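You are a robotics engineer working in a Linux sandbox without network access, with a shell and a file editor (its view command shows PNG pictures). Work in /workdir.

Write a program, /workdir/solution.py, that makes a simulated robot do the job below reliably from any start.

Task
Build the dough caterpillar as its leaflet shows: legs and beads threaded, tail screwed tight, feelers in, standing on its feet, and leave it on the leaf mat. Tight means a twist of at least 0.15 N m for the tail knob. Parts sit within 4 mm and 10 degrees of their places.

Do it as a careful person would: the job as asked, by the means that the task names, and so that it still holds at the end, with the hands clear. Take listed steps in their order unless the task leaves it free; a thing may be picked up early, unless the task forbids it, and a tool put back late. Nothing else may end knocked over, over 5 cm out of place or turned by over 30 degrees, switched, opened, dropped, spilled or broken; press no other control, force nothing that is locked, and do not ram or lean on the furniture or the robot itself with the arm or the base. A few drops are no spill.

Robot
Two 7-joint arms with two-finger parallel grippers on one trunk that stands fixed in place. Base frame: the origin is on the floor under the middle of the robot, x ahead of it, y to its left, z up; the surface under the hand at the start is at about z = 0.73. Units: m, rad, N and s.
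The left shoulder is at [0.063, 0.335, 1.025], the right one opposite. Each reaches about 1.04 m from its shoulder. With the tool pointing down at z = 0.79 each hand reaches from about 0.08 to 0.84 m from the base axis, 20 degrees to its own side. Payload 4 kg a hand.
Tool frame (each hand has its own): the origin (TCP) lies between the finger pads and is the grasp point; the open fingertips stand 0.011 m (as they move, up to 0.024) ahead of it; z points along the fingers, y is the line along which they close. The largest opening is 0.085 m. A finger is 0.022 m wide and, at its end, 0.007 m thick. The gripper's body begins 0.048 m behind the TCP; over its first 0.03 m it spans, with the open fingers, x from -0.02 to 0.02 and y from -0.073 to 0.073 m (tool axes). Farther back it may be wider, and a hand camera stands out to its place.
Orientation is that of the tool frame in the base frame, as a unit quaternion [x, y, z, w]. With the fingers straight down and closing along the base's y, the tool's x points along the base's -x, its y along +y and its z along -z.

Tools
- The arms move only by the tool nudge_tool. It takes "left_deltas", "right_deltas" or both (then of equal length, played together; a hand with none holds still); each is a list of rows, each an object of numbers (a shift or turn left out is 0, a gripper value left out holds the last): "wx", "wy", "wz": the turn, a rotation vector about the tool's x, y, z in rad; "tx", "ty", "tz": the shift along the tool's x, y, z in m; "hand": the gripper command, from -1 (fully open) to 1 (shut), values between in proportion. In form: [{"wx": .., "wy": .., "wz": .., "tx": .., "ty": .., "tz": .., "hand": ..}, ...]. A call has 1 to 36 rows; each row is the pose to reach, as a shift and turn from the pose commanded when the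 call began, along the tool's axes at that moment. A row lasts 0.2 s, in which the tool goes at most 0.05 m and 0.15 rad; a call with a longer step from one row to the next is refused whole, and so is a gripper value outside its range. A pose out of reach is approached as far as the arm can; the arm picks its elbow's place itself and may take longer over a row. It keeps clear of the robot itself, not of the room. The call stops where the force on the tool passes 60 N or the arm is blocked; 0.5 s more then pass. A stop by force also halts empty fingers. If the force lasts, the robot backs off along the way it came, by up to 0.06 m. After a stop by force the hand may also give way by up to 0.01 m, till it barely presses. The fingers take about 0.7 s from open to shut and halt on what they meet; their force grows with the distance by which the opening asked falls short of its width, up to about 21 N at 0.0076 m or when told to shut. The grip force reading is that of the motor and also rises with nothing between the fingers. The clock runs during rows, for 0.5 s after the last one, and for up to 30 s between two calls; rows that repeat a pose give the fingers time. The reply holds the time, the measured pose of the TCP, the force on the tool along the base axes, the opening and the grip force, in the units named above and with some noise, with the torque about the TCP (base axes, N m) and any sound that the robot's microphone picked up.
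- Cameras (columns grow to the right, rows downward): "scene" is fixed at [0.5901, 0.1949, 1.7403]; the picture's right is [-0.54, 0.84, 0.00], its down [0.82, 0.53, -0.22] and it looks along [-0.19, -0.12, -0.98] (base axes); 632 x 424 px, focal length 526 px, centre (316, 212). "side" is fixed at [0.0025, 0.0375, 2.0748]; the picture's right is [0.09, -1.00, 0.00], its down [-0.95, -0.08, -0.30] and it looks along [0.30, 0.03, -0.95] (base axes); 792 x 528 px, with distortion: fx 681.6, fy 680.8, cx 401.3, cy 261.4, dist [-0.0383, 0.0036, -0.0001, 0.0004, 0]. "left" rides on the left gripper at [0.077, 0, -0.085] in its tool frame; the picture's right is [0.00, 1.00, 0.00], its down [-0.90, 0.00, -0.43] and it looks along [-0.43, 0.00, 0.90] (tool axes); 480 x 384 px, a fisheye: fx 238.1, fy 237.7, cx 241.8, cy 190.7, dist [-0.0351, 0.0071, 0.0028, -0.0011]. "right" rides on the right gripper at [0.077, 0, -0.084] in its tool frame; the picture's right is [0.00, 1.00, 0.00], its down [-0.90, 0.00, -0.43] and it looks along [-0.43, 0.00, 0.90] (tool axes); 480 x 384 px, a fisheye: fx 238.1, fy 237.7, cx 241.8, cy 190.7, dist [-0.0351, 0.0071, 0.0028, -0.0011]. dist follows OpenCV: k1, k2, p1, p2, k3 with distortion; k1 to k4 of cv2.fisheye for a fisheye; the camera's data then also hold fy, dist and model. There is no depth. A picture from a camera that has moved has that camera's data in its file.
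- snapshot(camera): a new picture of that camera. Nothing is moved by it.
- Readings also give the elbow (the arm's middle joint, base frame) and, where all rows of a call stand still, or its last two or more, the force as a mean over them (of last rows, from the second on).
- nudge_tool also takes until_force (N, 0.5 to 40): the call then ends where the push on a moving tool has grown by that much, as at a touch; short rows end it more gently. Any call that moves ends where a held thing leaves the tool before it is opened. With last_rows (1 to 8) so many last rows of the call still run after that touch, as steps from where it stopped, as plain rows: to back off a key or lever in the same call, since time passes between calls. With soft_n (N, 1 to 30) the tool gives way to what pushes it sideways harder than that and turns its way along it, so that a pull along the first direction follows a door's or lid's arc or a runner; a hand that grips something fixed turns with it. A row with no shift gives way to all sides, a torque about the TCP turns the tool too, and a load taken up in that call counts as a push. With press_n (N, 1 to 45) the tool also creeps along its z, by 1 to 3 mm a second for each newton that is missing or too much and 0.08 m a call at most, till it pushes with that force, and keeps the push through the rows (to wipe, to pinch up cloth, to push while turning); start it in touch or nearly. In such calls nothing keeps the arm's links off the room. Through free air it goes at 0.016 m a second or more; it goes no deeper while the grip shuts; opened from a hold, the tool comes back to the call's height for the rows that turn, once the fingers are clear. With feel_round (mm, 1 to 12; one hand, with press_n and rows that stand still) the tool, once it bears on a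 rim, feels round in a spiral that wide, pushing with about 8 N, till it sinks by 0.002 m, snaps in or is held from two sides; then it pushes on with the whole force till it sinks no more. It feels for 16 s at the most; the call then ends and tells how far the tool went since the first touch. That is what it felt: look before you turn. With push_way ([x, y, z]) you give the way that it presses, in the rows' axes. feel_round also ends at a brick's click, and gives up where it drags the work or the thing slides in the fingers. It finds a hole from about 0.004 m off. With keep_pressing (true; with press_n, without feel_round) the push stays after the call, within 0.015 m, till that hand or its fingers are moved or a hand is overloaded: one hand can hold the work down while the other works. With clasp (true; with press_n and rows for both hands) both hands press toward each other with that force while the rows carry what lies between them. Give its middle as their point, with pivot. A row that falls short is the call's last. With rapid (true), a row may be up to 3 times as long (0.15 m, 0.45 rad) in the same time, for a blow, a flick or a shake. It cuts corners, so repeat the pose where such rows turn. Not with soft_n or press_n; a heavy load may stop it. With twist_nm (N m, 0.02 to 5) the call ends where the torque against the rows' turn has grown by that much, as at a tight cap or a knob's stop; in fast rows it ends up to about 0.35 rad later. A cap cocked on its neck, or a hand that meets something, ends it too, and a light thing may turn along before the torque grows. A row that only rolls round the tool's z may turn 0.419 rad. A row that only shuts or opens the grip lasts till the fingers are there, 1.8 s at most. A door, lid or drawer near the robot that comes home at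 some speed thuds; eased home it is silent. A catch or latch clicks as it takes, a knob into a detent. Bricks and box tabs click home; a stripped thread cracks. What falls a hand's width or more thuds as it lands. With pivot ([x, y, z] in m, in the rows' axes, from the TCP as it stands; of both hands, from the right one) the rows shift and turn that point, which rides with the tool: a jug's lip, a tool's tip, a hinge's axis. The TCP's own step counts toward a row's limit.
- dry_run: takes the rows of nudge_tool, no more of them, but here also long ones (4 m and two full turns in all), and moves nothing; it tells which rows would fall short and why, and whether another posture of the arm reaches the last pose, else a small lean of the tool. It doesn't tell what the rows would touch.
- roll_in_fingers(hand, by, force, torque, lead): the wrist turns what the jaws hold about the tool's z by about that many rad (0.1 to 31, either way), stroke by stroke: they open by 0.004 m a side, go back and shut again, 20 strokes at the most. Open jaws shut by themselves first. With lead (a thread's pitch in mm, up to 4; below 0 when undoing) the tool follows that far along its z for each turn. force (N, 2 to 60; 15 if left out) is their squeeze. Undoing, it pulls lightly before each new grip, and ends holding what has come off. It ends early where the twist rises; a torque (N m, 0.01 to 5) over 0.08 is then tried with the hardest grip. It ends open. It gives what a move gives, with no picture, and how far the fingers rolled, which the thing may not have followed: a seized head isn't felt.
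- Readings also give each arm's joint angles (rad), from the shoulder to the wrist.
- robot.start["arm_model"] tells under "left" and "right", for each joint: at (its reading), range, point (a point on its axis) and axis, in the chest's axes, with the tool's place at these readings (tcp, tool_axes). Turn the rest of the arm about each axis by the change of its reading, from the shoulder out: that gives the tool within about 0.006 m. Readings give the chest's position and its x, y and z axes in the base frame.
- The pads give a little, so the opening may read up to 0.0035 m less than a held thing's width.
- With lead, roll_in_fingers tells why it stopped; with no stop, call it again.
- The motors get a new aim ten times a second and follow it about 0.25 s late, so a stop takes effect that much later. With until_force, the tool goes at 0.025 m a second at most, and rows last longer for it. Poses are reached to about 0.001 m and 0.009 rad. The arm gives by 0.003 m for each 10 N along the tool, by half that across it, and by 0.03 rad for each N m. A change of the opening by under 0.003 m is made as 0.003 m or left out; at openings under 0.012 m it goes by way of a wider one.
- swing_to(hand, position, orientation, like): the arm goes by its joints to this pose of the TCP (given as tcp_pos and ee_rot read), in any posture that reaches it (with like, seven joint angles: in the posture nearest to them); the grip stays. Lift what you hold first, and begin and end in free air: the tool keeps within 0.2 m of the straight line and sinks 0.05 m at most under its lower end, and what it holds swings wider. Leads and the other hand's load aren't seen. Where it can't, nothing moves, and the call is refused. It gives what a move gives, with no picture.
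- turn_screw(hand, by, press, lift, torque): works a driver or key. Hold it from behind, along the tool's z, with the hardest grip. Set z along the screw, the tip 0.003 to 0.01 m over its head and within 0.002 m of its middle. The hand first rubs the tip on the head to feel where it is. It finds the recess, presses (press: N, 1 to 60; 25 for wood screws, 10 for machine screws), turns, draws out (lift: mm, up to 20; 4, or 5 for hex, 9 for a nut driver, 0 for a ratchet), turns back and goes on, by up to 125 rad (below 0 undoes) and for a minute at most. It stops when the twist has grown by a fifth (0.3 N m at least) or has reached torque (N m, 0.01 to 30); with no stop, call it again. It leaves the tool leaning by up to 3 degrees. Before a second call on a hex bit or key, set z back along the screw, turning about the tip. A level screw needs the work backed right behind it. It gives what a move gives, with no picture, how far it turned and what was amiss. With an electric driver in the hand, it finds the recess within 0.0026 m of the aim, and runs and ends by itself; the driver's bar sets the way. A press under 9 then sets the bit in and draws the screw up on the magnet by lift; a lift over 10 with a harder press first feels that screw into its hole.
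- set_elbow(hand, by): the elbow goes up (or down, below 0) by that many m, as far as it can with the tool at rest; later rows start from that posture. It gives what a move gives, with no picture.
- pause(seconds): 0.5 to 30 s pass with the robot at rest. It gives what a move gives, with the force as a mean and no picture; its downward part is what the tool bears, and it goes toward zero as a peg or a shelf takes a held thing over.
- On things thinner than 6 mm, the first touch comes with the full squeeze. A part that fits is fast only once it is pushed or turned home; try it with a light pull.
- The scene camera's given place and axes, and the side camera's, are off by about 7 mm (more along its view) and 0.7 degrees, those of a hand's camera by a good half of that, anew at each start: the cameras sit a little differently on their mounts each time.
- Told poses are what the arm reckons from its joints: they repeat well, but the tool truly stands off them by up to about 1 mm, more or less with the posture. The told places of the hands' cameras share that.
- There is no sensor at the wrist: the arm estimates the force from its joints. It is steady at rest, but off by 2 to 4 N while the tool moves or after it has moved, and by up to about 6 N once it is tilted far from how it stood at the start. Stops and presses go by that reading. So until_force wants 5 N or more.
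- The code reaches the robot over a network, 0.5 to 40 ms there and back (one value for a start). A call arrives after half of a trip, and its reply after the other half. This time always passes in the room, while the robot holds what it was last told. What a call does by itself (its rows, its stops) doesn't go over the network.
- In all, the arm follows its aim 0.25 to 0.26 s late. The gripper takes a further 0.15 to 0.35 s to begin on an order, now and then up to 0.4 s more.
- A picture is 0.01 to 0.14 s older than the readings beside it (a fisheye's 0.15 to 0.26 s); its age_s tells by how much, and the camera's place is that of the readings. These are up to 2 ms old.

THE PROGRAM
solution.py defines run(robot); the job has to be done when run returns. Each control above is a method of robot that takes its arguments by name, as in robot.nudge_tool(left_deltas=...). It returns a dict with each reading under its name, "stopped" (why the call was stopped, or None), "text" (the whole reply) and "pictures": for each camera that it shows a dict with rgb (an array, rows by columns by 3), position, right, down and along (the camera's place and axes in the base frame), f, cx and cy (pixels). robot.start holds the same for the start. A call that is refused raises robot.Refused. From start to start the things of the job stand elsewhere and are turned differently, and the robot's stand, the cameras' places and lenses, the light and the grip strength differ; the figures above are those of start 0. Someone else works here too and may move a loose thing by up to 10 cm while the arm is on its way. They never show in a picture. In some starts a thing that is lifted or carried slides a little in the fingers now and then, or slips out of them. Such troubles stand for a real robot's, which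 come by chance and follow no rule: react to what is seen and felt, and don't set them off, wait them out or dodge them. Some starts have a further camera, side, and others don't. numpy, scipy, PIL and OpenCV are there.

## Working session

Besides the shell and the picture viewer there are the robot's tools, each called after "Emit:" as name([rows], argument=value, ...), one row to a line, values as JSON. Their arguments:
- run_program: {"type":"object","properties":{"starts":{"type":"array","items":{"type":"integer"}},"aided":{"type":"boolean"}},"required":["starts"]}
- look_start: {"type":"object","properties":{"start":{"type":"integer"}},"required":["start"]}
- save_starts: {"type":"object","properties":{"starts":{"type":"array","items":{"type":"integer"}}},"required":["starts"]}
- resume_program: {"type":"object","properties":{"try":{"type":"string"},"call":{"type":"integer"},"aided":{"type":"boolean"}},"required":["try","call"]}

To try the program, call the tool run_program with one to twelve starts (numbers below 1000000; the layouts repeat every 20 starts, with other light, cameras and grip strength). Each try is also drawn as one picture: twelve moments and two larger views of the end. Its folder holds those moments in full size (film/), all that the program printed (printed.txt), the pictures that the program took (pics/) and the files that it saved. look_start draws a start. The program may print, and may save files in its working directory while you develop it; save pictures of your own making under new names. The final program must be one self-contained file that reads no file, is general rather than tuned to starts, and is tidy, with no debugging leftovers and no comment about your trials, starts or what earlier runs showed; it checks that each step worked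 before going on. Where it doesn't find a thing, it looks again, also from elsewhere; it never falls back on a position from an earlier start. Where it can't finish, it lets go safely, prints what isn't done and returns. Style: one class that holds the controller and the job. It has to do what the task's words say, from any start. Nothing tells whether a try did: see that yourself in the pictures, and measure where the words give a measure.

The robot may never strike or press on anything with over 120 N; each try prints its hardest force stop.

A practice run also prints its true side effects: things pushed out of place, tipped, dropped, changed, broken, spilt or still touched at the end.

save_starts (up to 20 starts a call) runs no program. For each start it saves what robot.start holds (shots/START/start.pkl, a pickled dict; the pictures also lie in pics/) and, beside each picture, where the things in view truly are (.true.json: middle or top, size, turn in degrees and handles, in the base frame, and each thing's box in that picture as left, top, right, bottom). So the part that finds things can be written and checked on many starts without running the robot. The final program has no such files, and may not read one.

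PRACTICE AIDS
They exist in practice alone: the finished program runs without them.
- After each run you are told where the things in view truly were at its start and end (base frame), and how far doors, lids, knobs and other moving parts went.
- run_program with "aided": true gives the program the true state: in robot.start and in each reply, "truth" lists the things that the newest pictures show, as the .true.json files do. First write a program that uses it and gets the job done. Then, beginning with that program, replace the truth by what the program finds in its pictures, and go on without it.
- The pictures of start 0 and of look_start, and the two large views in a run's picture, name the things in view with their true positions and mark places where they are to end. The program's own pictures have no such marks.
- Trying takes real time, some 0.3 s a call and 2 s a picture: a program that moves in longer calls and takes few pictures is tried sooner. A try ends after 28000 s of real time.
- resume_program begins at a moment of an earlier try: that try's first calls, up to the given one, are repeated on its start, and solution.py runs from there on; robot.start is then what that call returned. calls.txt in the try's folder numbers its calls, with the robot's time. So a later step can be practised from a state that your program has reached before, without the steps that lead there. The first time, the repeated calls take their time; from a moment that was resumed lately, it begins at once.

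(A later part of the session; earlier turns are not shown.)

```bash
cd /workdir; cat src/g_job.py src/z_run.py
```

```text
    # -------------------------------------------------------------- the standing rod

    def work_spot(self):
        """Where the work stands: feet away from the robot till the legs are on, then to the right."""
        return self.mat @ upright((*WORK_SPOT, HEAD_BACK), -np.pi / 2 * (self.count >= LEGS_ON))

    def tail_place(self):
        """The knob's pose on the rod, as far as it is screwed on."""
        return moved(PLACES[-1], (THREAD - self.turned) * PITCH / (2 * np.pi) * UP)

    def find_top(self, views):
        """Corrects the head's place by the tip of its rod, or by the knob on it."""
        if self.count == len(ORDER):
            top, shape = self.tail_place(), KNOB
        else:
            colour = "pale" if ORDER[self.count] == "knob" else "wood"
            top = frame((0, 0, ROD_TIP))
            shape = posed(rod(TOPS[self.count] / MM + 2, colour), inv(top))
        seen, score = fit(views, shape, self.body @ top, (3, 3, 1, 0.3, 0.3, 0.3))
        if score < 0.35:
            raise RuntimeError("the rod isn't where it was")
        self.body = moved(self.body, (origin(seen) - origin(self.body @ top)) * (1, 1, 0))

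    def on_head(self, heading):
        """The tool's pose when it grips the standing head with that heading."""
        return upright(origin(self.body), heading) @ HEAD_GRIP

    def face_work(self, hand, grasp):
        """Brings a hand near a grasp from the side and corrects the work's place. Returns the view."""
        self.travel(hand, grasp @ STAND_OFF)
        view = self.look(hand)
        slack = (1, 3, 0.5, 0.1, 0.1, 3 if self.count else 0.1)
        self.body, score = fit([view], body_shape(self.count), self.body, slack,
                               axes=level_axes(grasp))
        if score < 0.45:
            raise RuntimeError("the head isn't where it was")
        return view

    def find_turn(self, hand):
        """Finds how the head is turned about its rod; holes that don't show face elsewhere."""
        view = self.face_work(hand, self.on_head(FACING[hand]))
        fits = [fit([view], MOUTHS, guess, (0.1, 0.1, 0.7, 0.1, 0.1, 4), (4, 2, 2))
                for guess in upright(origin(self.body), np.arange(-40, 41, 5) * DEG)]
        marks = [len(outline(view, posed(MOUTHS, body))[0]) * (score - 0.5) for body, score in fits]
        body, score = fits[np.argmax(marks)]   # two holes that are borne out count more than one
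        self.body = upright(origin(self.body), heading_of(body) if score > 0.65 else 65 * DEG)

    def take_from_side(self, hand, grip, name):
        """Grips the standing work by its head or its toes."""
        self.face_work(hand, self.body @ grip)
        self.move(hand, self.body @ grip @ frame((0, 0, -0.04)), speed=0.1)
        self.ease_in(hand, self.body @ grip)
        self.close_on(hand, name)

    def take_top(self, hand):
        """Grips the leg or the knob that is uppermost on the standing rod. Returns the grip."""
        kind = ORDER[self.count - 1]
        grip = (self.tail_place() @ KNOB_GRIP if kind == "knob"
                else PLACES[self.count - 1] @ LEG_GRIPS[1][1])
        over = moved(grip, 0.06 * UP)
        self.travel(hand, self.body @ over)
        self.grip(hand, PARTS[kind].opening + 7 * MM)
        self.find_top([self.look(hand)])
        self.move(hand, self.body @ over)
        self.ease_in(hand, self.body @ grip)
        self.close_on(hand, kind)
        return grip

    def close_on(self, hand, name):
        width, openings, enough = HOLDS[name]
        for opening in openings:
            self.grip(hand, opening * MM)
            if self.readings[f"{hand}_finger_force"] > enough:
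                break
        if not -3.5 < self.opening(hand) / MM - width < 5:
            raise RuntimeError(f"the fingers missed the {name}")

    def shift_work(self, hand, grip, goal, lift=4 * MM):
        """Brings the gripped work to another place on the mat, just clear of it."""
        start, end = self.aims[hand], at_height(goal @ grip, self.aims[hand][2, 3])
        self.move(hand, moved(start, lift * UP), speed=0.02)
        self.move(hand, moved(end, lift * UP), speed=0.04, spin=0.4)
        self.move(hand, end, speed=0.01)
        self.body = goal

    def move_work(self, goal):
        """Takes the standing work by its head to another place, if there is room for a hand."""
        self.rest()
        most = 45 if self.count else 165    # farther round, the feet are in the fingers' way
        headings = heading_of(self.body) + np.arange(-most, most + 1, 15) * DEG
        grasps = self.on_head(headings)
        ends = goal @ inv(self.body) @ grasps
        route = [overhead(grasps @ STAND_OFF), grasps @ STAND_OFF, grasps,
                 ends, ends @ STAND_OFF, overhead(ends @ STAND_OFF)]
        cost, hand, heading = min(
            (cost, hand, heading) for hand in HANDS for cost, heading in zip(
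                foresee(self.arms[hand], self.joints(hand).repeat(len(grasps), axis=0), route,
                        WIDE, self.surroundings(hand))[1], headings))
        if cost < AWKWARD:
            self.squared, grip = False, inv(self.body) @ self.on_head(heading)
            self.take_from_side(hand, grip, "head")
            self.shift_work(hand, grip, goal)
        return cost < AWKWARD

    def set_head(self):
        """Brings the work to its spot, or turns it there, until it is seen to stand right."""
        spot = self.work_spot()
        if not self.count:
            self.find_turn("left" if self.body[1, 3] > 0 else "right")
        distance, angle = difference(self.body, spot)
        if distance < 0.02 and angle < 12 * DEG:
            self.squared = True
        elif distance < 0.02 and self.count == LEGS_ON:
            self.shift_work("left", self.take_top("left"), placed(spot, origin(self.body)), 0)
        elif not self.move_work(spot):
            self.squared = angle < 45 * DEG

    # -------------------------------------------------------------- legs and beads

    def to_rod(self, grips):
        """The errand that brings the next part onto the rod."""
        kind = ORDER[self.count]
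        height = ROD_TIP + PARTS[kind].standing + 10 * MM
        depth = height - PLACES[self.count, 2, 3]
        return errand_to([self.body @ frame(height * UP)], depth, kind, grips)

    def sinks(self, load, level):
        """Lowers the part; tells whether it got to that level, or was halted or slid instead."""
        rest = (self.aims[load.hand] @ load.held)[2, 3] - level
        self.move(load.hand, moved(self.aims[load.hand], -rest * UP), speed=0.012, until_force=6)
        self.look_at_load(load)
        return (self.tool(load.hand) @ load.held)[2, 3] < level + 3 * MM

    def feel_onto_rod(self, load, depths):
        """Finds the rod's tip and lowers the part, by stages, so many mm past it."""
        hand = load.hand
        self.find_top(self.look_from_both_sides(load))
        tip = origin(self.body) + (ROD_TIP + load.part.standing) * UP
        for x, y, turn in PROBES:
            spot = upright(tip + np.array([x, y, 0]) * MM, heading_of(load.end) + turn * DEG)
            self.move(hand, moved(spot @ inv(load.held), 8 * MM * UP), speed=0.05)
            self.look_at_load(load)
            start = spot @ inv(load.held)
            self.move(hand, moved(start, 4 * MM * UP), speed=0.02)
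            if all(self.sinks(load, tip[2] - depth * MM) for depth in depths):
                return
            self.move(hand, at_height(self.aims[hand], start[2, 3] + 8 * MM), speed=0.03)
        raise RuntimeError("the part doesn't go onto the rod")

    def thread(self):
        """Threads the next leg or bead and takes it down to the one before."""
        kind, place = ORDER[self.count], (self.body @ PLACES[self.count])[2, 3]
        leaning, straight = LEG_GRIPS if kind == "leg" else BEAD_GRIPS
        high_up = (PLACES[self.count] @ straight[0])[2, 3] > ROD_TIP - ROD_ROOM

        def lower(load):
            hand = load.hand
            self.feel_onto_rod(load, (6, 27))
            for _ in range(3):
                rest = (self.aims[hand] @ load.held)[2, 3] - place - 1.5 * MM
                if rest > 3 * MM:
                    self.move(hand, moved(self.aims[hand], -rest * UP), until_force=8)

        self.bring(self.to_rod(leaning + straight if high_up else leaning), leaning + straight, lower)

    # -------------------------------------------------------------- the tail

    def put_on_knob(self):
        """Sets the knob on the rod's tip, at the start of the thread."""
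        self.turned = 0.0
        self.bring(self.to_rod([KNOB_GRIP]), [KNOB_GRIP] + RIGHTING_GRIPS,
                   lambda load: self.feel_onto_rod(load, (7,)))

    def roll(self, hand, angle, sink=0.0):
        """Turns the tool about its own axis."""
        shares = np.linspace(0, 1, int(abs(angle) / 0.4) + 2)[1:]
        self.play(hand, np.outer(shares, (0, 0, sink, 0, 0, angle)))

    def run_knob_down(self, hand):
        """Screws the gripped knob on in long strokes, for as far as it surely runs freely."""
        while self.turned + STROKE < FREE_RUN:
            self.turned += STROKE
            self.roll(hand, STROKE, STROKE * PITCH / (2 * np.pi))
            self.grip(hand, 0.042)
            self.roll(hand, -STROKE)
            self.close_on(hand, "knob")

    def tighten_knob(self, hand):
        """Rolls the knob on until it has twice in a row held against the twist."""
        centred, held = self.aims[hand], 0
        for _ in range(8):
            self.call("roll_in_fingers", hand=hand, by=10, force=15, torque=TWIST, lead=PITCH / MM)
            text, tool = self.readings["text"], self.tool(hand)
            if "hold nothing" in text:
                raise RuntimeError("the fingers lost the knob")
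            held = held + 1 if "rose to the torque" in text else 0
            self.aims[hand] = tool
            height = max(tool[2, 3], (self.body @ PLACES[-1] @ KNOB_GRIP)[2, 3])
            self.move(hand, aim(origin(at_height(centred, height)), heading_of(tool)), speed=0.02)
            if held == 2:
                self.turned, self.tight = THREAD, True
                return
        raise RuntimeError("the knob doesn't get tight")

    def screw_tail(self):
        """The right hand holds the middle pair of legs while the left one screws the knob on."""
        self.take_from_side("right", TOE_GRIP, "toes")
        self.take_top("left")
        self.run_knob_down("left")
        self.tighten_knob("left")

    def lay_down(self):
        """Tips the caterpillar onto its feet by the knob, and slides it to the middle of the mat."""
        hand = "right"
        self.shift_work(hand, self.take_top(hand),
                        self.mat @ upright((0, WORK_SPOT[1], HEAD_BACK), -np.pi / 2))
        pinch, path = PLACES[-1, 2, 3] - 4.5 * MM, []
        for tilt in np.linspace(0, np.pi / 2, 31):
            # It rolls over the rim of the head, then on the head itself, then on the first feet.
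            cos, sin = np.cos(tilt), np.sin(tilt)
            height = 21 * cos + 17 * sin if tilt < 39 * DEG else max(27, 34 * sin - 21 * cos)
            head = np.array([22 * tilt, 0, height - 21]) * MM
            path.append(self.body @ grip_on(head + (pinch * sin, 0, pinch * cos), 17,
                                            -min(tilt, np.pi / 4)))
        self.move(hand, *path, speed=0.08, spin=0.3)
        slide = origin(self.final_place()) - origin(self.body @ frame(head))
        self.move(hand, moved(self.aims[hand], slide), speed=0.04)
        self.body = self.final_place()

    def final_place(self, heading=-np.pi / 2):
        """The head's pose when the caterpillar stands on the middle of the mat."""
        middle = tipped((LYING - MAT_TOP) * UP, heading)
        return self.mat @ middle @ frame((HEAD_BACK - TOPS[-1]) / 2 * UP)

    def carry_onto_mat(self):
        """Takes the caterpillar by its middle pair of legs and stands it on the mat again."""
        hand = "left" if (self.body @ WAIST)[1, 3] > 0 else "right"
        grips = WAIST @ frame(turn=(0, -np.pi / 2, 0)) @ aim(14 * MM * UP, np.array([0, np.pi]))
        grip = min(grips, key=lambda grip: difference(self.body @ grip, self.aims[hand])[1])
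        goal = min(map(self.final_place, (-np.pi / 2, np.pi / 2)),
                   key=lambda goal: difference(goal, self.body)[1])
        self.travel(hand, moved(self.body @ grip, 0.08 * UP))
        self.grip(hand, 0.065)
        self.find_holes([self.look(hand)])
        self.move(hand, moved(self.body @ grip, 0.04 * UP))
        self.ease_in(hand, self.body @ grip)
        self.close_on(hand, "waist")
        self.shift_work(hand, grip, goal, 15 * MM)

    # -------------------------------------------------------------- the feelers

    def find_holes(self, views):
        """Corrects the lying head's place by close views, and its roll by the holes that show."""
        body, score = fit(views, body_shape(self.count), self.body, (3, 3, 0.7, 0.1, 0.1, 1))
        if score < 0.35:
            raise RuntimeError("the caterpillar isn't where it was")
        axes = body[:3, :3]
        body, _ = fit(views, HEAD, body, (0.5, 0.5, 0.5, 0.1, 0.1, 6), axes=axes)
        self.body, _ = fit(views, MOUTHS, body, (0.3, 0.3, 1, 0.1, 0.1, 3), (4, 3, 2, 2), axes)

    def add_feeler(self):
        """Puts a feeler into a free hole, the nearer one first."""
        hole = min({0, 1} - set(self.feelers), key=lambda hole: self.feeler_place(hole)[0, 3])

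        def insert(load):
            hand = load.hand
            spin = frame(turn=turn_of(inv(self.feeler_place(hole)) @ load.end))
            self.find_holes(self.look_from_both_sides(load))
            place, foot = self.feeler_place(hole) @ spin, frame(-STICK * UP)
            down = -place[:3, 2]
            for x, y, _ in PROBES:
                ready = place @ frame((x * MM, y * MM, HOLE_DEPTH + 5 * MM))
                self.move(hand, ready @ inv(load.held), speed=0.05)
                self.look_at_load(load)
                self.move(hand, ready @ inv(load.held), speed=0.02)
                self.move(hand, moved(self.aims[hand], 12 * MM * down), speed=0.01, until_force=5)
                self.look_at_load(load, feeler(42))
                *aside, rest = origin(inv(place @ foot) @ self.tool(hand) @ load.held @ foot)
                if norm(aside) < 2.5 * MM and rest < HOLE_DEPTH - 4 * MM:
                    self.move(hand, moved(self.aims[hand], rest * down), speed=0.01, until_force=5)
                    return
                self.move(hand, moved(self.aims[hand], -0.014 * down), speed=0.03)
            raise RuntimeError("the feeler doesn't go into its hole")

        errand = errand_to([self.feeler_place(hole) @ frame(2 * HOLE_DEPTH * UP)], 2 * HOLE_DEPTH,
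                           "feeler", FEELER_GRIPS)
        self.bring(errand, FEELER_GRIPS, insert)

    # -------------------------------------------------------------- the job

    def steps_left(self):
        """What is still to be done, in order, each with the method that does it."""
        upright_yet = self.body is None or stands(self.body)
        astray = not upright_yet and not on_mat(
            self.mat, apply(self.body, np.outer((0, TOPS[-1] - 0.01), UP)), 0.035)
        askew = not self.squared or difference(self.body, self.work_spot())[1] > 45 * DEG
        steps = [(askew and not self.tight, "setting up the head", self.set_head),
                 (self.count < len(ORDER) - 1, "threading the legs and beads", self.thread),
                 (self.count < len(ORDER), "putting on the tail knob", self.put_on_knob),
                 (not self.tight, "screwing the tail tight", self.screw_tail),
                 (upright_yet, "standing it on its feet", self.lay_down),
                 (astray, "bringing it onto the mat", self.carry_onto_mat),
                 (len(self.feelers) < 2, "putting in the feelers", self.add_feeler)]
        return [(name, step) for due, name, step in steps if due]

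    def build(self):
        for _ in range(ATTEMPTS):
            try:
                self.survey()
                if not self.steps_left():
                    print("The caterpillar is built and stands on the mat.")
                    return
                self.steps_left()[0][1]()
            except RuntimeError as setback:
                print(f"Setback: {setback}.")
                self.squared = False
        try:
            self.rest()
        except RuntimeError as setback:
            print(f"Setback: {setback}.")
        print("Not done:", ", ".join(name for name, _ in self.steps_left()))


def run(robot):
    Builder(robot).build()
```

```bash
cd /workdir; cat src/a_geometry.py src/b_shapes.py src/e_arms.py
```

```text
"""Builds the dough caterpillar of the leaflet and leaves it standing on the leaf mat.

The head is stood on the mat with its rod up, the legs and beads are threaded from above, and
the tail knob is screwed on while the other hand holds a leg. The caterpillar is then tipped
onto its feet and gets its feelers. Everything is found with the two hand cameras, by fitting
the outlines of the parts to the edges in the pictures.
"""
from itertools import product
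from types import SimpleNamespace as Record

import cv2
import numpy as np
from numpy.linalg import inv, norm
from scipy.spatial.transform import Rotation

MM = 0.001
DEG = np.pi / 180
UP = np.array([0.0, 0.0, 1.0])
HANDS = ("left", "right")
TABLE = 0.73
MAT, MAT_TOP = (0.2, 0.4), TABLE + 2 * MM
LEAFLET_WIDTH, LEAFLET_HEIGHT, LEAFLET_SLOPE = 0.42, 0.265, 0.72
TURNS = np.arange(0, 360, 30) * DEG


# ------------------------------------------------------------------ poses, as 4 x 4 matrices

def frame(position=(0, 0, 0), turn=(0, 0, 0)):
    """The pose with that position and rotation vector; stacks of them give stacks."""
    position, turn = np.broadcast_arrays(np.asarray(position, float), np.asarray(turn, float))
    pose = np.zeros(turn.shape[:-1] + (4, 4))
    matrices = Rotation.from_rotvec(turn.reshape(-1, 3).copy()).as_matrix()
    pose[..., :3, :3] = matrices.reshape(turn.shape + (3,))
    pose[..., :3, 3] = position
    pose[..., 3, 3] = 1
    return pose


def origin(pose):
    return pose[..., :3, 3]


def turn_of(pose):
    turns = Rotation.from_matrix(pose[..., :3, :3].reshape(-1, 3, 3)).as_rotvec()
    return turns.reshape(pose.shape[:-2] + (3,))


def apply(pose, points):
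    return points @ np.swapaxes(pose[..., :3, :3], -1, -2) + pose[..., None, :3, 3]


def moved(pose, shift):
    return frame(shift) @ pose


def placed(pose, position):
    return moved(pose, position - origin(pose))


def at_height(pose, z):
    return moved(pose, np.multiply.outer(z - pose[..., 2, 3], UP))


def upright(position, yaw=0.0):
    return frame(position, np.multiply.outer(yaw, UP))


def aim(position, heading, lean=0.0):
    """A tool pose, fingers down, that leans them toward the heading and its camera away."""
    return upright(position, heading) @ frame(turn=(0, np.pi - lean, 0))


def tipped(position, heading, tilt=np.pi / 2):
    """The pose of a part whose z is tipped toward the heading; lying flat, its x points down."""
    return upright(position, heading) @ frame(turn=(0, tilt, 0))


def heading_of(pose):
    """The heading with which aim, upright or tipped makes a pose."""
    return np.arctan2(-pose[..., 0, 1], pose[..., 1, 1])


def level_axes(pose):
    return upright((0, 0, 0), heading_of(pose))[:3, :3]


def stands(pose):
    return abs(pose[2, 2]) > 0.9


def toward(heading):
    return np.array([np.cos(heading), np.sin(heading), 0.0])


def wrap(angle):
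    return (angle + np.pi) % (2 * np.pi) - np.pi


def unit(vectors):
    return vectors / np.maximum(norm(vectors, axis=-1, keepdims=True), 1e-12)


def apart(one, other):
    """The level distance between two poses."""
    return norm((origin(one) - origin(other))[..., :2], axis=-1)


def between(start, end, swing, share):
    """The pose a share of the way along a straight move that swings so far about the vertical."""
    rest = turn_of(inv(start) @ upright((0, 0, 0), -swing) @ end)
    pose = upright((0, 0, 0), swing * share) @ start @ frame(turn=rest * share)
    return placed(pose, origin(start) + (origin(end) - origin(start)) * share)


def difference(one, other):
    """How far two poses are apart, and by what angle."""
    step = inv(one) @ other
    return norm(origin(step)), norm(turn_of(step))


# ------------------------------------------------------------------ the parts

# A shape is a list of convex pieces. Each has a mix of red, green and blue that reads higher
# inside its outline than outside. A piece that is `facing` somewhere is a hole in a surface.
MIX = {"blue": (-1, 0, 1), "orange": (1, 0, -1), "red": (1, -1, 0), "purple": (0, -3, 2.4),
       "pale": (0, 0, 2), "cream": (1, -2, 1), "wood": (2, 0, -2), "brown": (0.1, -1.3, 0),
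       "dark": (-0.4, -0.5, -0.3), "dark blue": (0, -0.5, -1), "dark orange": (-1, -0.3, 0),
       "dark red": (-1.2, 0, 0)}
# Hue in degrees, saturation and brightness, each from and to, with the table taken for white.
COLOURS = {"blue": (180, 230, 0.45, 1, 0.2, 2), "orange": (18, 55, 0.6, 1, 0.4, 2),
           "red": (-25, 12, 0.52, 1, 0.25, 2), "purple": (240, 300, 0.28, 1, 0.2, 2),
           "brown": (-25, 32, 0.1, 0.6, 0.17, 0.72), "green": (80, 160, 0.09, 1, 0.3, 2),
           "wood": (10, 50, 0.2, 0.6, 0.45, 1.1)}


def piece(points, colour=None, facing=None):
    mix = None if colour is None else np.array(MIX[colour], float)
    return Record(points=np.asarray(points, float) * MM, mix=mix, facing=facing)


def lathe(profile, sides=36):
    angles = np.arange(sides) * 2 * np.pi / sides
    return np.array([(r * np.cos(a), r * np.sin(a), z) for r, z in profile for a in angles])


def ball(radius, half_length, centre=0.0):
    angles = np.linspace(-1, 1, 13) * np.arcsin(half_length / radius)
    return lathe(zip(radius * np.cos(angles), centre + radius * np.sin(angles)))


def box(xs, ys, zs):
    return np.array([(x, y, z) for x in xs for y in ys for z in zs], float)


def plate(corners, side=1):
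    return np.array([(x, side * y, z) for x, y in corners for z in (-5, 5)], float)


def posed(shape, pose):
    return [Record(points=apply(pose, each.points), mix=each.mix,
                   facing=None if each.facing is None else pose[:3, :3] @ each.facing)
            for each in shape]


def bead(colour):
    bores = [piece(lathe([(6.9, 16 * end)]), f"dark {colour}", end * UP) for end in (1, -1)]
    return [piece(ball(22.1, 18), colour)] + bores


def feeler(length):
    return [piece(ball(7.5, 7.5), "red"),
            piece(lathe([(3, 0), (3, 2.5 - length), (2, -length)], 16), "wood")]


def rod(start, colour="wood"):
    """The rod, from so many mm above the head's middle up to its tip."""
    shaft = [piece(box((-4.5, 4.5), (-4.5, 4.5), (start, 224)), colour)] if start < 224 else []
    return shaft + [piece(lathe([(3.6, max(start, 224)), (3.6, 243), (2.8, 244)], 16), colour)]


# Each part's z runs along the rod, toward the tail, and its x toward the feet.
HUB = [(-14, 8.5), (-8.8, 14), (4.9, 14), (14, 4)]
SHANK = [(4.9, 14), (25.3, 21.8), (34, 21.8), (34, 11.5), (14, 4), (4.9, 4)]
TOE = [(25.3, 21.8), (27.2, 29), (31.5, 29), (34, 26), (34, 21.8)]
LEG = ([piece(np.r_[plate(HUB), plate(HUB, -1)], "brown")]
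       + [piece(plate(corners, side), "brown") for corners in (SHANK, TOE) for side in (1, -1)]
       + [piece(box((-4.8, 4.8), (-4.8, 4.8), [5 * end]), "dark", end * UP) for end in (1, -1)])
KNOB = [piece(lathe([(15, -17), (16, -3.5), (14, 3), (10, 8), (6.7, 13), (1.5, 16)]), "purple")]
STICK = 51.5 * MM                      # from the middle of a feeler's ball to its foot
FEELER = feeler(51.5)
HEAD_BACK, ROD_TIP = 21 * MM, 244 * MM  # along the rod, from the middle of the head
HOLES = np.array([(-24.3, 11.35, -1.2), (-24.3, -11.35, -1.2)]) * MM
HOLE_DEPTH = 17 * MM
MOUTHS = [piece([hole + (side * 0.467 * y, y, z) for y, z, _ in lathe([(3.4, 0)], 16)], "dark",
                unit(hole)) for hole, side in zip(HOLES / MM, (1, -1))]
HEAD = [piece(ball(27, 21), "cream")] + MOUTHS
BLOCK = [piece(box((-21, 69), (-20, 20), (-56.5, -34.5)), "wood")]   # about one of its feelers
# The open gripper as its own camera sees it: pad, finger, knuckle, links and palm, in tool axes.
GRIPPER = [piece(np.multiply(corners, (1, side, 1)), "dark") for side in (1, -1) for corners in (
    [(11.4, 48.5, -1.6), (11.3, 48.6, 6.2), (9.9, 41.6, 8.1), (-10.1, 42.3, 9.3),
     (-9.5, 41.8, -27)],
    [(7.7, 55.2, -25.1), (7.5, 55.3, -1.9), (7.4, 53.4, 3.1)],
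    [(11.8, 56.3, -36), (12.9, 54.5, -32.9), (12.6, 52.5, -30.1)],
    [(8.1, 67.3, -35.3), (7.3, 60.9, -32.4)],
    [(12.6, 69.6, -66.7), (12.4, 73.1, -41.3), (12.4, 72.5, -38.7), (12.6, 70.2, -36.5),
     (13.1, 65.7, -35.9), (11.4, 62.3, -37.6)],
    [(-10.6, 61, -41.5), (-11, 58.2, -65.4)],
    [(17.9, 29.3, -67.7), (17.5, 40, -55.4), (17.5, 31.3, -47.7), (18.1, 20.7, -60)],
    [(8.8, 23.6, -56.4), (9, 20.1, -53.1), (8.9, 16.2, -51.2)],
    [(11.1, 16.3, -49.7), (11, 7.8, -49.7), (10.8, 3.8, -50.7)])]


SPINS = upright((0, 0, 0), TURNS)


def kind_of_part(shape, colour, symmetries, ways, soft=False, **measures):
    """A kind of part; its symmetries are the turns after which it is the same.

    It is put in place in one of so many ways round. Its measures, in mm: the radius; the height
    of its middle when standing and lying; the least and greatest width of its patch of colour;
    the opening with which the fingers come, what they shut to, and the least that they read with
    it gripped.
    """
    return Record(shape=shape, colour=colour, symmetries=symmetries, round=len(symmetries) > 1,
                  ways=SPINS[::len(SPINS) // ways], soft=soft,
                  **{name: np.multiply(value, MM) for name, value in measures.items()})


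# A bead is soft and a firm grip narrows its bore, so it is held lightly and square to the rod.
PARTS = {
    "leg": kind_of_part(LEG, "brown", SPINS[:1], 1, radius=32, standing=5, lying=5,
                        patch=(25, 65), opening=48, squeeze=0, gripped=25),
    "knob": kind_of_part(KNOB, "purple", SPINS, 12, radius=17, standing=17, lying=16,
                         patch=(24, 50), opening=55, squeeze=0, gripped=28),
    "feeler": kind_of_part(FEELER, "red", SPINS, 12, radius=9, standing=56.5, lying=7.5,
                           patch=(9, 23), opening=35, squeeze=9, gripped=11),
    **{colour: kind_of_part(bead(colour), colour, np.r_[SPINS, SPINS @ frame(turn=(np.pi, 0, 0))],
                            4, soft=True, radius=23, standing=18, lying=22,
                            patch=(32, 68), opening=64, squeeze=40, gripped=37)
       for colour in ("blue", "orange", "red")}}
ORDER = ("leg", "blue", "orange", "leg", "red", "blue", "leg", "orange", "knob")
LENGTHS = np.array([2 * PARTS[kind].standing for kind in ORDER])
TOPS = HEAD_BACK + np.r_[0, np.cumsum(LENGTHS)]    # where so many parts end, from the head's middle
PLACES = frame(np.outer(TOPS[:-1] + LENGTHS / 2, UP))
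WAIST, LEGS_ON = PLACES[3], 7          # the middle leg, and the count of parts with the last one
STANDING, LYING = MAT_TOP + HEAD_BACK, MAT_TOP + 34 * MM   # the height of the head's middle


def body_shape(count):
    """The head and its rod with so many parts on it."""
    return HEAD + rod(21) + [each for kind, place in zip(ORDER[:count], PLACES)
                             for each in posed(PARTS[kind].shape, place) if each.facing is None]


# ------------------------------------------------------------------ the arms

JOINT_MARGINS = np.array([0.4, 0.3, 0.4, 0.25, 0.4, 0.25, 0.45])


def arm_model(start, hand):
    model, chest = start["arm_model"][hand], np.array(start["chest position"])
    turn = Rotation.from_matrix(np.transpose(model["tool_axes"])).as_rotvec()
    return Record(at=np.array(model["at"]), limits=np.transpose(model["range"]),
                  points=chest + model["point"], axes=unit(np.array(model["axis"])),
                  tool=frame(chest + model["tcp"], turn))


def forward(arm, joints):
    """For rows of joint angles: the tool's pose, and each axis as a point and a direction."""
    links = frame(arm.points, (joints - arm.at)[..., None] * arm.axes) @ frame(-arm.points)
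    for joint in range(1, 7):
        links[:, joint] = links[:, joint - 1] @ links[:, joint]
    return (links[:, -1] @ arm.tool, apply(links, arm.points[:, None])[:, :, 0],
            (links[..., :3, :3] @ arm.axes[..., None])[..., 0])


def follow(arm, joints, goals, steps=20):
    """Foresees straight moves from rows of joint angles to as many goals.

    Each move swings about the vertical by the way round that suits the arm better. Its strain
    is 0 for an arm at ease and 1 at a joint's limit.
    """
    count = len(joints)
    joints, goals = np.r_[joints, joints], np.r_[goals, goals]
    start = forward(arm, joints)[0]
    swing = wrap(heading_of(goals) - heading_of(start))
    swing[count:] -= np.copysign(2 * np.pi, swing[count:])
    strain, tools, bones = np.zeros(2 * count), [], []
    for share in np.minimum(np.arange(1, steps + 3) / steps, 1):
        tool, points, axes = forward(arm, joints)
        wanted = between(start, goals, swing, share)
        error = np.c_[origin(wanted) - origin(tool), turn_of(wanted @ inv(tool))]
        slopes = np.concatenate([np.cross(axes, origin(tool)[:, None] - points), axes], axis=2)
        damped = slopes.swapaxes(1, 2) @ slopes + 1e-4 * np.eye(6)
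        joints = joints + (slopes @ np.linalg.solve(damped, error[..., None]))[..., 0]
        room = np.minimum(joints - arm.limits[0], arm.limits[1] - joints)
        straight_elbow, straight_wrist = 1.5 - joints[:, 3] / 0.4, 0.6 - abs(joints[:, 5]) / 0.6
        strain = np.max([strain, (1 - room / JOINT_MARGINS).max(axis=1), straight_elbow,
                         straight_wrist], axis=0)
        tools.append(wanted)
        bones.append(points[:, 3:6])
    strain += norm(error[:, :3], axis=1) / 0.01
    effort = strain + 0.05 * abs(swing)
    rows = np.arange(count) + count * (effort[count:] + 0.2 < effort[:count])
    return Record(joints=joints[rows], swing=swing[rows], strain=strain[rows],
                  tools=np.stack(tools, axis=1)[rows], bones=np.stack(bones, axis=1)[rows])


def hand_balls(opening):
    """Balls that fill the hand from its fingertips to the wrist: x, y, z and radius."""
    half = opening / 2 / MM
    sides = [(x, half + 4, z, 6) for x in (-6, 6) for z in (17, 3)] + [
        (0, half + 8, -12, 12), (0, half + 14, -35, 18), (0, 50, -60, 24), (78, 8, -102, 27)]
    middle = [(0, 0, -72, 24), (-36, 0, -100, 26), (45, 0, -110, 25), (0, 0, -120, 42),
              (0, 0, -170, 45), (0, 0, -220, 48), (0, 0, -265, 50)]
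    return np.r_[sides, np.multiply(sides, (1, -1, 1, 1)), middle] * MM


def foresee(arm, joints, route, opening, obstacles, taken=None):
    """The joint angles after rows of routes, and a cost for their strain and their nearness.

    taken are the poses of the things that the routes are to pick up, which are no obstacles.
    """
    balls = hand_balls(opening)
    radii = np.r_[balls[:, 3], 0.095, 0.055, 0.055]   # with the elbow and the wrist's joints
    strain, cost, gaps = 0, 0, np.full((len(obstacles), len(joints)), np.inf)
    for goals in route:
        move = follow(arm, joints, goals)
        joints, strain = move.joints, np.maximum(strain, move.strain)
        cost += 0.06 * abs(move.swing) + norm(origin(goals) - origin(move.tools[:, 0]), axis=1)
        move.bones[:, :, 0, :2] -= 0.1 * move.tools[..., :2, 2]   # the elbow leans with the hand
        centres = np.concatenate([apply(move.tools, balls[:, :3]), move.bones], axis=2)
        for gap, each in zip(gaps, obstacles):
            sheared = centres - (centres[..., 2:] - TABLE) * (each.slope, 0, 0)
            outside = np.maximum(each.low - sheared, sheared - each.high)
            beside, beyond = norm(np.maximum(outside[..., :2], 0), axis=-1), outside[..., 2]
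            beside += np.minimum(outside[..., :2].max(axis=-1), 0) - each.radius
            distance = (np.hypot(np.maximum(beside, 0), np.maximum(beyond, 0))
                        + np.minimum(np.maximum(beside, beyond), 0))
            np.minimum(gap, (distance - radii).min(axis=(1, 2)), out=gap)
    for gap, each in zip(gaps, obstacles):
        counts = (taken is None or each.high[2] > TABLE + 0.07
                  or norm(origin(taken)[:, :2] - each.low[:2], axis=1) > each.radius)
        cost += counts * 3 * np.maximum(1 - gap / 0.015, 0) ** 2
    return joints, cost + 4 * strain ** 2
```

```bash
cd /workdir; cat src/c_seeing.py src/d_finding.py
```

```text
# ------------------------------------------------------------------ pictures

def make_view(picture, tool, opening, mount=None):
    """A hand camera's picture, white-balanced on its bright parts, with the camera's pose.

    mount is the camera's pose in the tool's frame, and the told one where it is left out.
    """
    rgb = picture["rgb"].astype(np.float32)
    brightness = rgb.sum(axis=2)
    low, high = np.percentile(brightness, (60, 90))
    white = np.median(rgb[(brightness >= low) & (brightness <= high)], axis=0)
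    axes = np.column_stack([picture[axis] for axis in ("right", "down", "along")])
    told = frame(picture["position"], Rotation.from_matrix(axes).as_rotvec())
    return Record(rgb=cv2.GaussianBlur(rgb / np.maximum(white, 1), (0, 0), 0.6), tool=tool,
                  pose=told if mount is None else tool @ mount, dist=np.array(picture["dist"]),
                  focal=np.array([picture["f"], picture["fy"]]),
                  centre=np.array([picture["cx"], picture["cy"]]),
                  blanks=posed(fingers(opening), tool))


def fingers(opening):
    """Blank pieces for what the hand hides in its own picture."""
    half = opening / 2 / MM
    tip = 24 - 13 * (half / 42.5) ** 3
    blocks = [box((-11, 11), (half, half + 8), (tip - 38, tip)),
              box((-8, 8), (half, half + 14), (tip - 45, tip - 6)),
              np.r_[box((-14, 19), (half + 1, half + 30), [tip - 42]),
                    box((-19, 19), (0, 62), [-80]), box([-19], (0, 40), [-48])]]
    return [piece(block * (1, side, 1)) for block in blocks for side in (1, -1)]


def hiding(view, shape):
    """The view with whatever a posed shape covers left out."""
    blanks = [piece(each.points / MM) for each in shape if each.facing is None]
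    return Record(**{**vars(view), "blanks": view.blanks + blanks})


def from_tool(view):
    """The view in the frame of the tool that took it."""
    back = inv(view.tool)
    return Record(**{**vars(view), "pose": back @ view.pose, "blanks": posed(view.blanks, back)})


def stretch(view, angle):
    return np.polyval(np.r_[view.dist[::-1], 1], angle ** 2)


def project(view, points):
    local = (points - origin(view.pose)) @ view.pose[:3, :3]
    angle = np.arctan2(norm(local[..., :2], axis=-1), local[..., 2])[..., None]
    return unit(local[..., :2]) * angle * stretch(view, angle) * view.focal + view.centre


def sight(view, pixels):
    """The directions, in the base frame, in which those pixels look."""
    offset = (pixels - view.centre) / view.focal
    angle = radius = norm(offset, axis=-1, keepdims=True)
    for _ in range(6):
        angle = radius / stretch(view, angle)
    return np.concatenate([unit(offset) * np.sin(angle), np.cos(angle)], -1) @ view.pose[:3, :3].T


def in_picture(view, pixels, margin=6):
    size = np.array(view.rgb.shape[1::-1])
    return (((pixels > margin) & (pixels < size - margin)).all(axis=-1)
            & (norm(pixels - view.centre, axis=-1) < 0.53 * size[0] - margin))


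def sample(view, pixels):
    pixels = pixels.astype(np.float32)
    return cv2.remap(view.rgb, pixels[..., 0], pixels[..., 1], cv2.INTER_LINEAR)


def coloured(rgb, colour):
    hue, saturation, value = np.moveaxis(cv2.cvtColor(rgb, cv2.COLOR_RGB2HSV), -1, 0)
    first, last, pale, full, dark, bright = COLOURS[colour]
    return (((hue - first) % 360 < last - first) & (saturation > pale) & (saturation <= full)
            & (value > dark) & (value < bright))


def patches(view, colour, z):
    """The patches of a colour, each as the points where its pixels meet the level z."""
    mask = cv2.morphologyEx(coloured(view.rgb, colour).astype(np.uint8), cv2.MORPH_OPEN,
                            np.ones((3, 3), np.uint8))
    for blank in view.blanks:
        cv2.fillConvexPoly(mask, cv2.convexHull(project(view, blank.points).astype(np.int32)), 0)
    count, labels = cv2.connectedComponents(mask)
    eye, found = origin(view.pose), []
    for label in range(1, count):
        pixels = np.argwhere(labels == label)[:, ::-1]
        rays = sight(view, pixels)
        if len(pixels) >= 15 and rays[:, 2].max() < -0.15:
            ranges = (z - eye[2]) / rays[:, 2]
            points = eye + rays * ranges[:, None]
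            width = 2 * np.sqrt((ranges ** 2).sum() / view.focal.prod() / np.pi)
            found.append(Record(points=points, middle=points.mean(axis=0), width=width))
    return found


def outline(view, shape, spacing=2.5):
    """Points along the outline of a posed shape: in space, in the picture, normal and mix."""
    eye = origin(view.pose)
    shape = [each for each in shape if each.facing is None
             or each.facing @ unit(eye - each.points.mean(axis=0)) > 0.35]
    middles = [each.points.mean(axis=0) for each in shape if each.mix is not None]
    if not middles:
        return np.split(np.zeros((0, 10)), (3, 5, 7), axis=1)
    ahead = unit(unit(middles - eye).sum(axis=0))
    across = unit(np.cross(ahead, view.pose[:3, 1]))
    axes = np.column_stack([across, np.cross(ahead, across), ahead])
    hulls, rims = [], []
    for each in shape:
        local = (each.points - eye) @ axes
        flat = local[:, :2] / np.maximum(local[:, 2:], 0.1 * norm(local, axis=1, keepdims=True))
        order = cv2.convexHull(flat.astype(np.float32), returnPoints=False)[:, 0]
        order = np.r_[order, order[0]]
        outward = unit(np.diff(flat[order], axis=0)[:, ::-1] * (1, -1))
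        if each.facing is None:
            hulls.append((each, outward, (outward * flat[order[1:]]).sum(axis=1)))
        if each.mix is not None:
            rims.append((each, each.points[order], outward))
    found = []
    for each, corners, outward in rims:
        angles = norm(np.diff(unit(corners - eye), axis=0), axis=1)
        lengths = np.r_[0, np.cumsum(angles)] * view.focal[0]
        marks = np.arange(spacing / 2, lengths[-1], spacing)
        side = np.searchsorted(lengths, marks) - 1
        share = (marks - lengths[side]) / np.diff(lengths)[side]
        ranges = norm(corners - eye, axis=1)
        share = share * ranges[side] / (share * ranges[side] + (1 - share) * ranges[side + 1])
        points = corners[side] + (corners[side + 1] - corners[side]) * share[:, None]
        local = (points - eye) @ axes
        beyond = local[:, :2] / local[:, 2:] + outward[side] * 1.5 / view.focal[0]
        pixels = project(view, points)
        keep = in_picture(view, pixels)
        for other, normals, limits in hulls:
            if other is not each and (each.facing is None or other.mix is None):
                keep &= (beyond @ normals.T > limits).any(axis=1)
        along = unit(project(view, points + unit(np.diff(corners, axis=0))[side] * 1e-5) - pixels)
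        found.append(np.c_[points, pixels, along[:, ::-1] * (1, -1),
                           np.tile(each.mix, (len(points), 1))][keep])
    return np.split(np.concatenate(found), (3, 5, 7), axis=1)


def edges(view, pixels, normals, mixes, reach):
    """How far along each normal the picture's edge lies, and how much that finding counts."""
    steps = np.arange(-reach - 1.5, reach + 1.6, 0.5)
    colours = sample(view, pixels[:, None] + normals[:, None] * steps[:, None])
    profile = (colours * mixes[:, None]).sum(axis=2)
    fall, steps = profile[:, :-4] - profile[:, 4:], steps[2:-2]
    left, middle, right = fall[:, :-2], fall[:, 1:-1], fall[:, 2:]
    peaks = np.where((middle >= left) & (middle >= right), middle, 0)
    best = np.argmax(peaks / (1 + (steps[1:-1] / reach) ** 2), axis=1)
    left, middle, right, peak = (row[np.arange(len(best)), best]
                                 for row in (left, middle, right, peaks))
    offsets = steps[1:-1][best] + 0.25 * (right - left) / np.maximum(2 * middle - left - right, 1e-6)
    return np.where(peak > 0, offsets, 0), np.clip((peak - 0.04) / 0.08, 0, 1)


def fit(views, shape, guess, slack, reaches=(8, 5, 3, 2, 2), axes=np.eye(3), give=MM):
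    """The pose near a guess at which a shape's outline lies on the edges in the pictures.

    slack is the uncertainty of the guess along and about the axes, in mm and degrees; the
    shape may also swell a little. Returns the pose and the share of the outline that the
    pictures bear out.
    """
    scale = np.r_[np.multiply(slack, np.repeat((MM, DEG), 3)), 0.4]
    change, pose, score = np.zeros(7), guess, 0.0
    for reach in reaches:
        slopes, gaps, weights = [], [], []
        for view in views:
            points, pixels, normals, mixes = outline(view, posed(shape, pose) + view.blanks)
            if len(points):
                offsets, counts = edges(view, pixels, normals, mixes, reach)
                pull = ((project(view, points + axes.T[:, None] * 1e-5) - pixels) * normals).sum(2)
                twist = np.cross((points - origin(pose)) @ axes, pull.T)
                swell = 1 + give * view.focal[0] / norm(points - origin(view.pose), axis=1)
                slopes.append(np.c_[pull.T / 1e-5, twist / 1e-5, swell] * scale)
                gaps.append(offsets - change[6] * scale[6] * swell)
                weights.append(counts)
        if sum(map(len, gaps)) < 7:
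            return guess, 0.0
        slopes, gaps, weights = (np.concatenate(rows) for rows in (slopes, gaps, weights))
        step = np.zeros(7)
        for tolerance in (reach, reach / 2, reach / 4, reach / 4):
            trust = weights / (1 + ((gaps - slopes @ step) / tolerance) ** 2) ** 2
            step = np.linalg.solve(slopes.T * trust @ slopes + np.eye(7),
                                   slopes.T * trust @ gaps - change)
        change += step
        score = np.mean(weights * np.exp(-(gaps - slopes @ step) ** 2))
        shift, turn = (change * scale)[:6].reshape(2, 3) @ axes.T
        pose = placed(frame(turn=turn) @ guess, origin(guess) + shift)
    return pose, score


def cover(view, shape, colour):
    """The share of a posed shape's outline that has the colour just inside it."""
    solid = [each for each in shape if each.facing is None]
    _, pixels, normals, _ = outline(view, solid + view.blanks)
    if len(pixels) < 6:
        return 0.0
    return coloured(sample(view, (pixels - 2 * normals)[None]), colour).mean()


# ------------------------------------------------------------------ finding things

def obstacle(xs, ys, zs, radius=0.0, slope=0.0):
    """A box, given by ranges or single values, that is widened by the radius and may lean back."""
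    return Record(low=np.array([np.min(each) for each in (xs, ys, zs)]),
                  high=np.array([np.max(each) for each in (xs, ys, zs)]),
                  radius=radius, slope=slope)


def clearest(fits):
    return max(fits, key=lambda found: found[1], default=(None, 0.0))


def find_mount(view):
    """The camera's pose in the tool's frame, from the open gripper's outline, and the score."""
    view = from_tool(view)
    view.blanks = []
    seen, score = clearest(
        fit([view], posed(GRIPPER, inv(view.pose)), view.pose @ frame((0, 0, depth * MM)),
            (3, 3, 6, 0.4, 0.4, 0.4), (16, 12, 8, 5, 3, 2, 2, 2), view.pose[:3, :3], 0)
        for depth in (-8, -4, 0, 4, 8))
    return view.pose @ inv(seen) @ view.pose, score


def find_mat(views):
    """The middle of the mat, with y along its length and x away from the robot."""
    greens = [patch.points[:, :2] for view in views for patch in patches(view, "green", MAT_TOP)
              if patch.width > 0.1]
    if not greens:
        return []
    hull = cv2.convexHull(np.concatenate(greens).astype(np.float32))
    shape = Record(**cv2.moments(hull))
    mat = upright((shape.m10 / shape.m00, shape.m01 / shape.m00, MAT_TOP),
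                  np.arctan2(-2 * shape.mu11, shape.mu02 - shape.mu20) / 2)
    # In a glaring picture only the leaf shows, which is a little smaller than the mat.
    sides = np.ptp(hull[:, 0] @ mat[:2, :2], axis=0)
    return [mat] if np.allclose(sides, np.subtract(MAT, 0.015), atol=0.045) else []


def on_mat(mat, points, margin=0.0):
    return (abs(apply(inv(mat), points)[..., :2]) < np.divide(MAT, 2) - margin).all()


def find_leaflet(views, mat):
    """The leaflet as an obstacle: its print is the busiest stretch of the slope behind the mat."""
    foot, step = mat[0, 3] + MAT[0] / 2 + 0.025, 2 * MM
    ys, heights = np.meshgrid(np.arange(-0.4, 0.45, step), np.arange(0.02, 0.2, step))
    grid = np.stack([foot + LEAFLET_SLOPE * heights, ys, TABLE + heights], axis=-1)
    busy = sum((abs(np.gradient(sample(view, project(view, grid)).sum(axis=2), axis=0)) > 0.08)
               .sum(axis=0) for view in views)
    middle = ys[0, np.argmax(np.convolve(busy, np.ones(int((LEAFLET_WIDTH - 0.02) / step)), "same"))]
    return obstacle((foot - 0.015, 2), middle + np.array([-0.5, 0.5]) * (LEAFLET_WIDTH + 0.02),
                    (0, TABLE + LEAFLET_HEIGHT), slope=LEAFLET_SLOPE)


def find_column(views, count):
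    """Where the colours of the standing rod, with so many parts on it, line up best."""
    bands = [(PARTS[kind].colour, place[2, 3]) for kind, place in zip(ORDER[:count], PLACES)]
    bands += [("wood", height) for height in np.arange(TOPS[count] + 10 * MM, ROD_TIP, 20 * MM)]
    grid = np.stack(np.meshgrid(np.arange(0.25, 0.8, 3 * MM), np.arange(-0.4, 0.45, 3 * MM),
                                STANDING), axis=-1)[:, :, 0]
    votes = sum(coloured(sample(view, project(view, grid + height * UP)), colour).astype(float)
                for colour, height in bands for view in views)
    return grid.reshape(-1, 3)[np.argmax(cv2.blur(votes, (3, 3)))]


def body_guesses(views, count):
    """Poses that the head may have with so many parts on its rod, standing or lying."""
    yield from upright(find_column(views, count), TURNS if count else TURNS[:1])
    for view in views if count == len(ORDER) else ():
        for tail in sized_patches(view, PARTS["knob"], LYING):
            for middle in sized_patches(view, PARTS["red"], LYING):
                along = unit(tail.middle - middle.middle)
                yield tipped(tail.middle - PLACES[-1, 2, 3] * along, np.arctan2(along[1], along[0]))


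def find_body(views, count, last):
    """The head's pose, with so many parts on its rod: where it last was, or else anywhere."""
    shape, slack = body_shape(count), (6, 6, 0.5, 0.1, 0.1, 6 if count else 0.1)
    expected = [] if last is None else last @ SPINS if count and stands(last) else [last]
    for guesses in (expected, body_guesses(views, count)):
        pose, score = clearest(fit(views, shape, guess, slack) for guess in guesses)
        if score > 0.5:
            return [pose]
    return []


def is_there(views, part, pose):
    """Whether the views show that part at that pose."""
    pose, score = fit(views, part.shape, pose, (1, 1, 2, 1, 1, 2), (3, 2))
    shape = posed(part.shape, pose)
    return score > 0.4 and np.mean([cover(view, shape, part.colour) for view in views]) > 0.4


def has_feeler(views, place):
    """Whether the views show a feeler in that place, in which it may lean a little."""
    pose, score = fit(views, feeler(34), place, (4, 4, 2, 8, 8, 0.1))
    off, top = origin(inv(place) @ pose), posed(FEELER[:1], pose)
    return (score > 0.4 and norm(off[:2]) < 10 * MM and abs(off[2]) < 5 * MM
            and np.mean([cover(view, top, "red") for view in views]) > 0.4)


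def sized_patches(view, part, z):
    return [patch for patch in patches(view, part.colour, z)
            if part.patch[0] < patch.width < part.patch[1]]


def part_guesses(view, kind, mat):
    """For each patch that may be such a part: the shapes and poses that it may have."""
    part = PARTS[kind]
    for high, low in zip(patches(view, part.colour, TABLE + part.standing),
                         patches(view, part.colour, TABLE + part.lying)):
        steep = unit(origin(view.pose) - high.middle)[2] > 0.5
        if not (steep and part.patch[0] < low.width and high.width < part.patch[1]):
            continue
        high, low = (patch.middle + (MAT_TOP - TABLE) * on_mat(mat, low.middle[None]) * UP
                     for patch in (high, low))
        if kind == "leg":
            yield [(LEG, upright(high - 10 * MM * toward(turn), turn)) for turn in TURNS]
        elif kind == "feeler":
            yield ([(FEELER + BLOCK, upright(high, turn)) for turn in TURNS]
                   + [(FEELER, tipped(low, turn * DEG, 85 * DEG)) for turn in range(0, 360, 15)])
        else:
            yield ([(part.shape, upright(high))]
                   + [(part.shape, tipped(low, turn, tilt * DEG))
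                      for turn in TURNS for tilt in (90, 55)[:1 + part.soft]])


def fit_loose(views, part, shape, guess, mm, degrees, reaches=(8, 5, 3, 2)):
    """Fits a part that rests on the table. A bead may rest on its round side at any tilt."""
    turn = 0.1 if part.round and stands(guess) and shape is part.shape else degrees
    slack = (mm, mm, 0.4, 0.1, turn if part.soft else 0.1, turn)
    return fit(views, shape, guess, slack, reaches, level_axes(guess))


def find_parts(views, kind, mat):
    """The poses of the loose parts of a kind that the views show."""
    part, found = PARTS[kind], []
    for view in views:
        for options in part_guesses(view, kind, mat):
            fits = [fit_loose([view], part, shape, guess, 8, 15) for shape, guess in options]
            # A lying part has fewer marks to match, so it has to fit by far the better.
            pose, score = clearest((pose, score * (1 if stands(pose) else 0.87))
                                   for pose, score in fits)
            if score > 0.65:
                found.append((pose, score / norm(origin(pose) - origin(view.pose))))
    poses = []
    for pose, _ in sorted(found, key=lambda each: -each[1]):
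        if all(apart(pose, other) > part.radius for other in poses):
            poses.append(pose)
    return poses


def find_obstacles(views):
    """Cylinders round all that may be a loose part."""
    found = []
    for view, part in product(views, PARTS.values()):
        for patch in sized_patches(view, part, TABLE + part.standing):
            if all(norm(patch.middle[:2] - other.low[:2]) > 10 * MM for other in found):
                top = TABLE + part.standing + part.lying
                found.append(obstacle(*patch.middle[:2], (0, top), part.radius))
    return found
```

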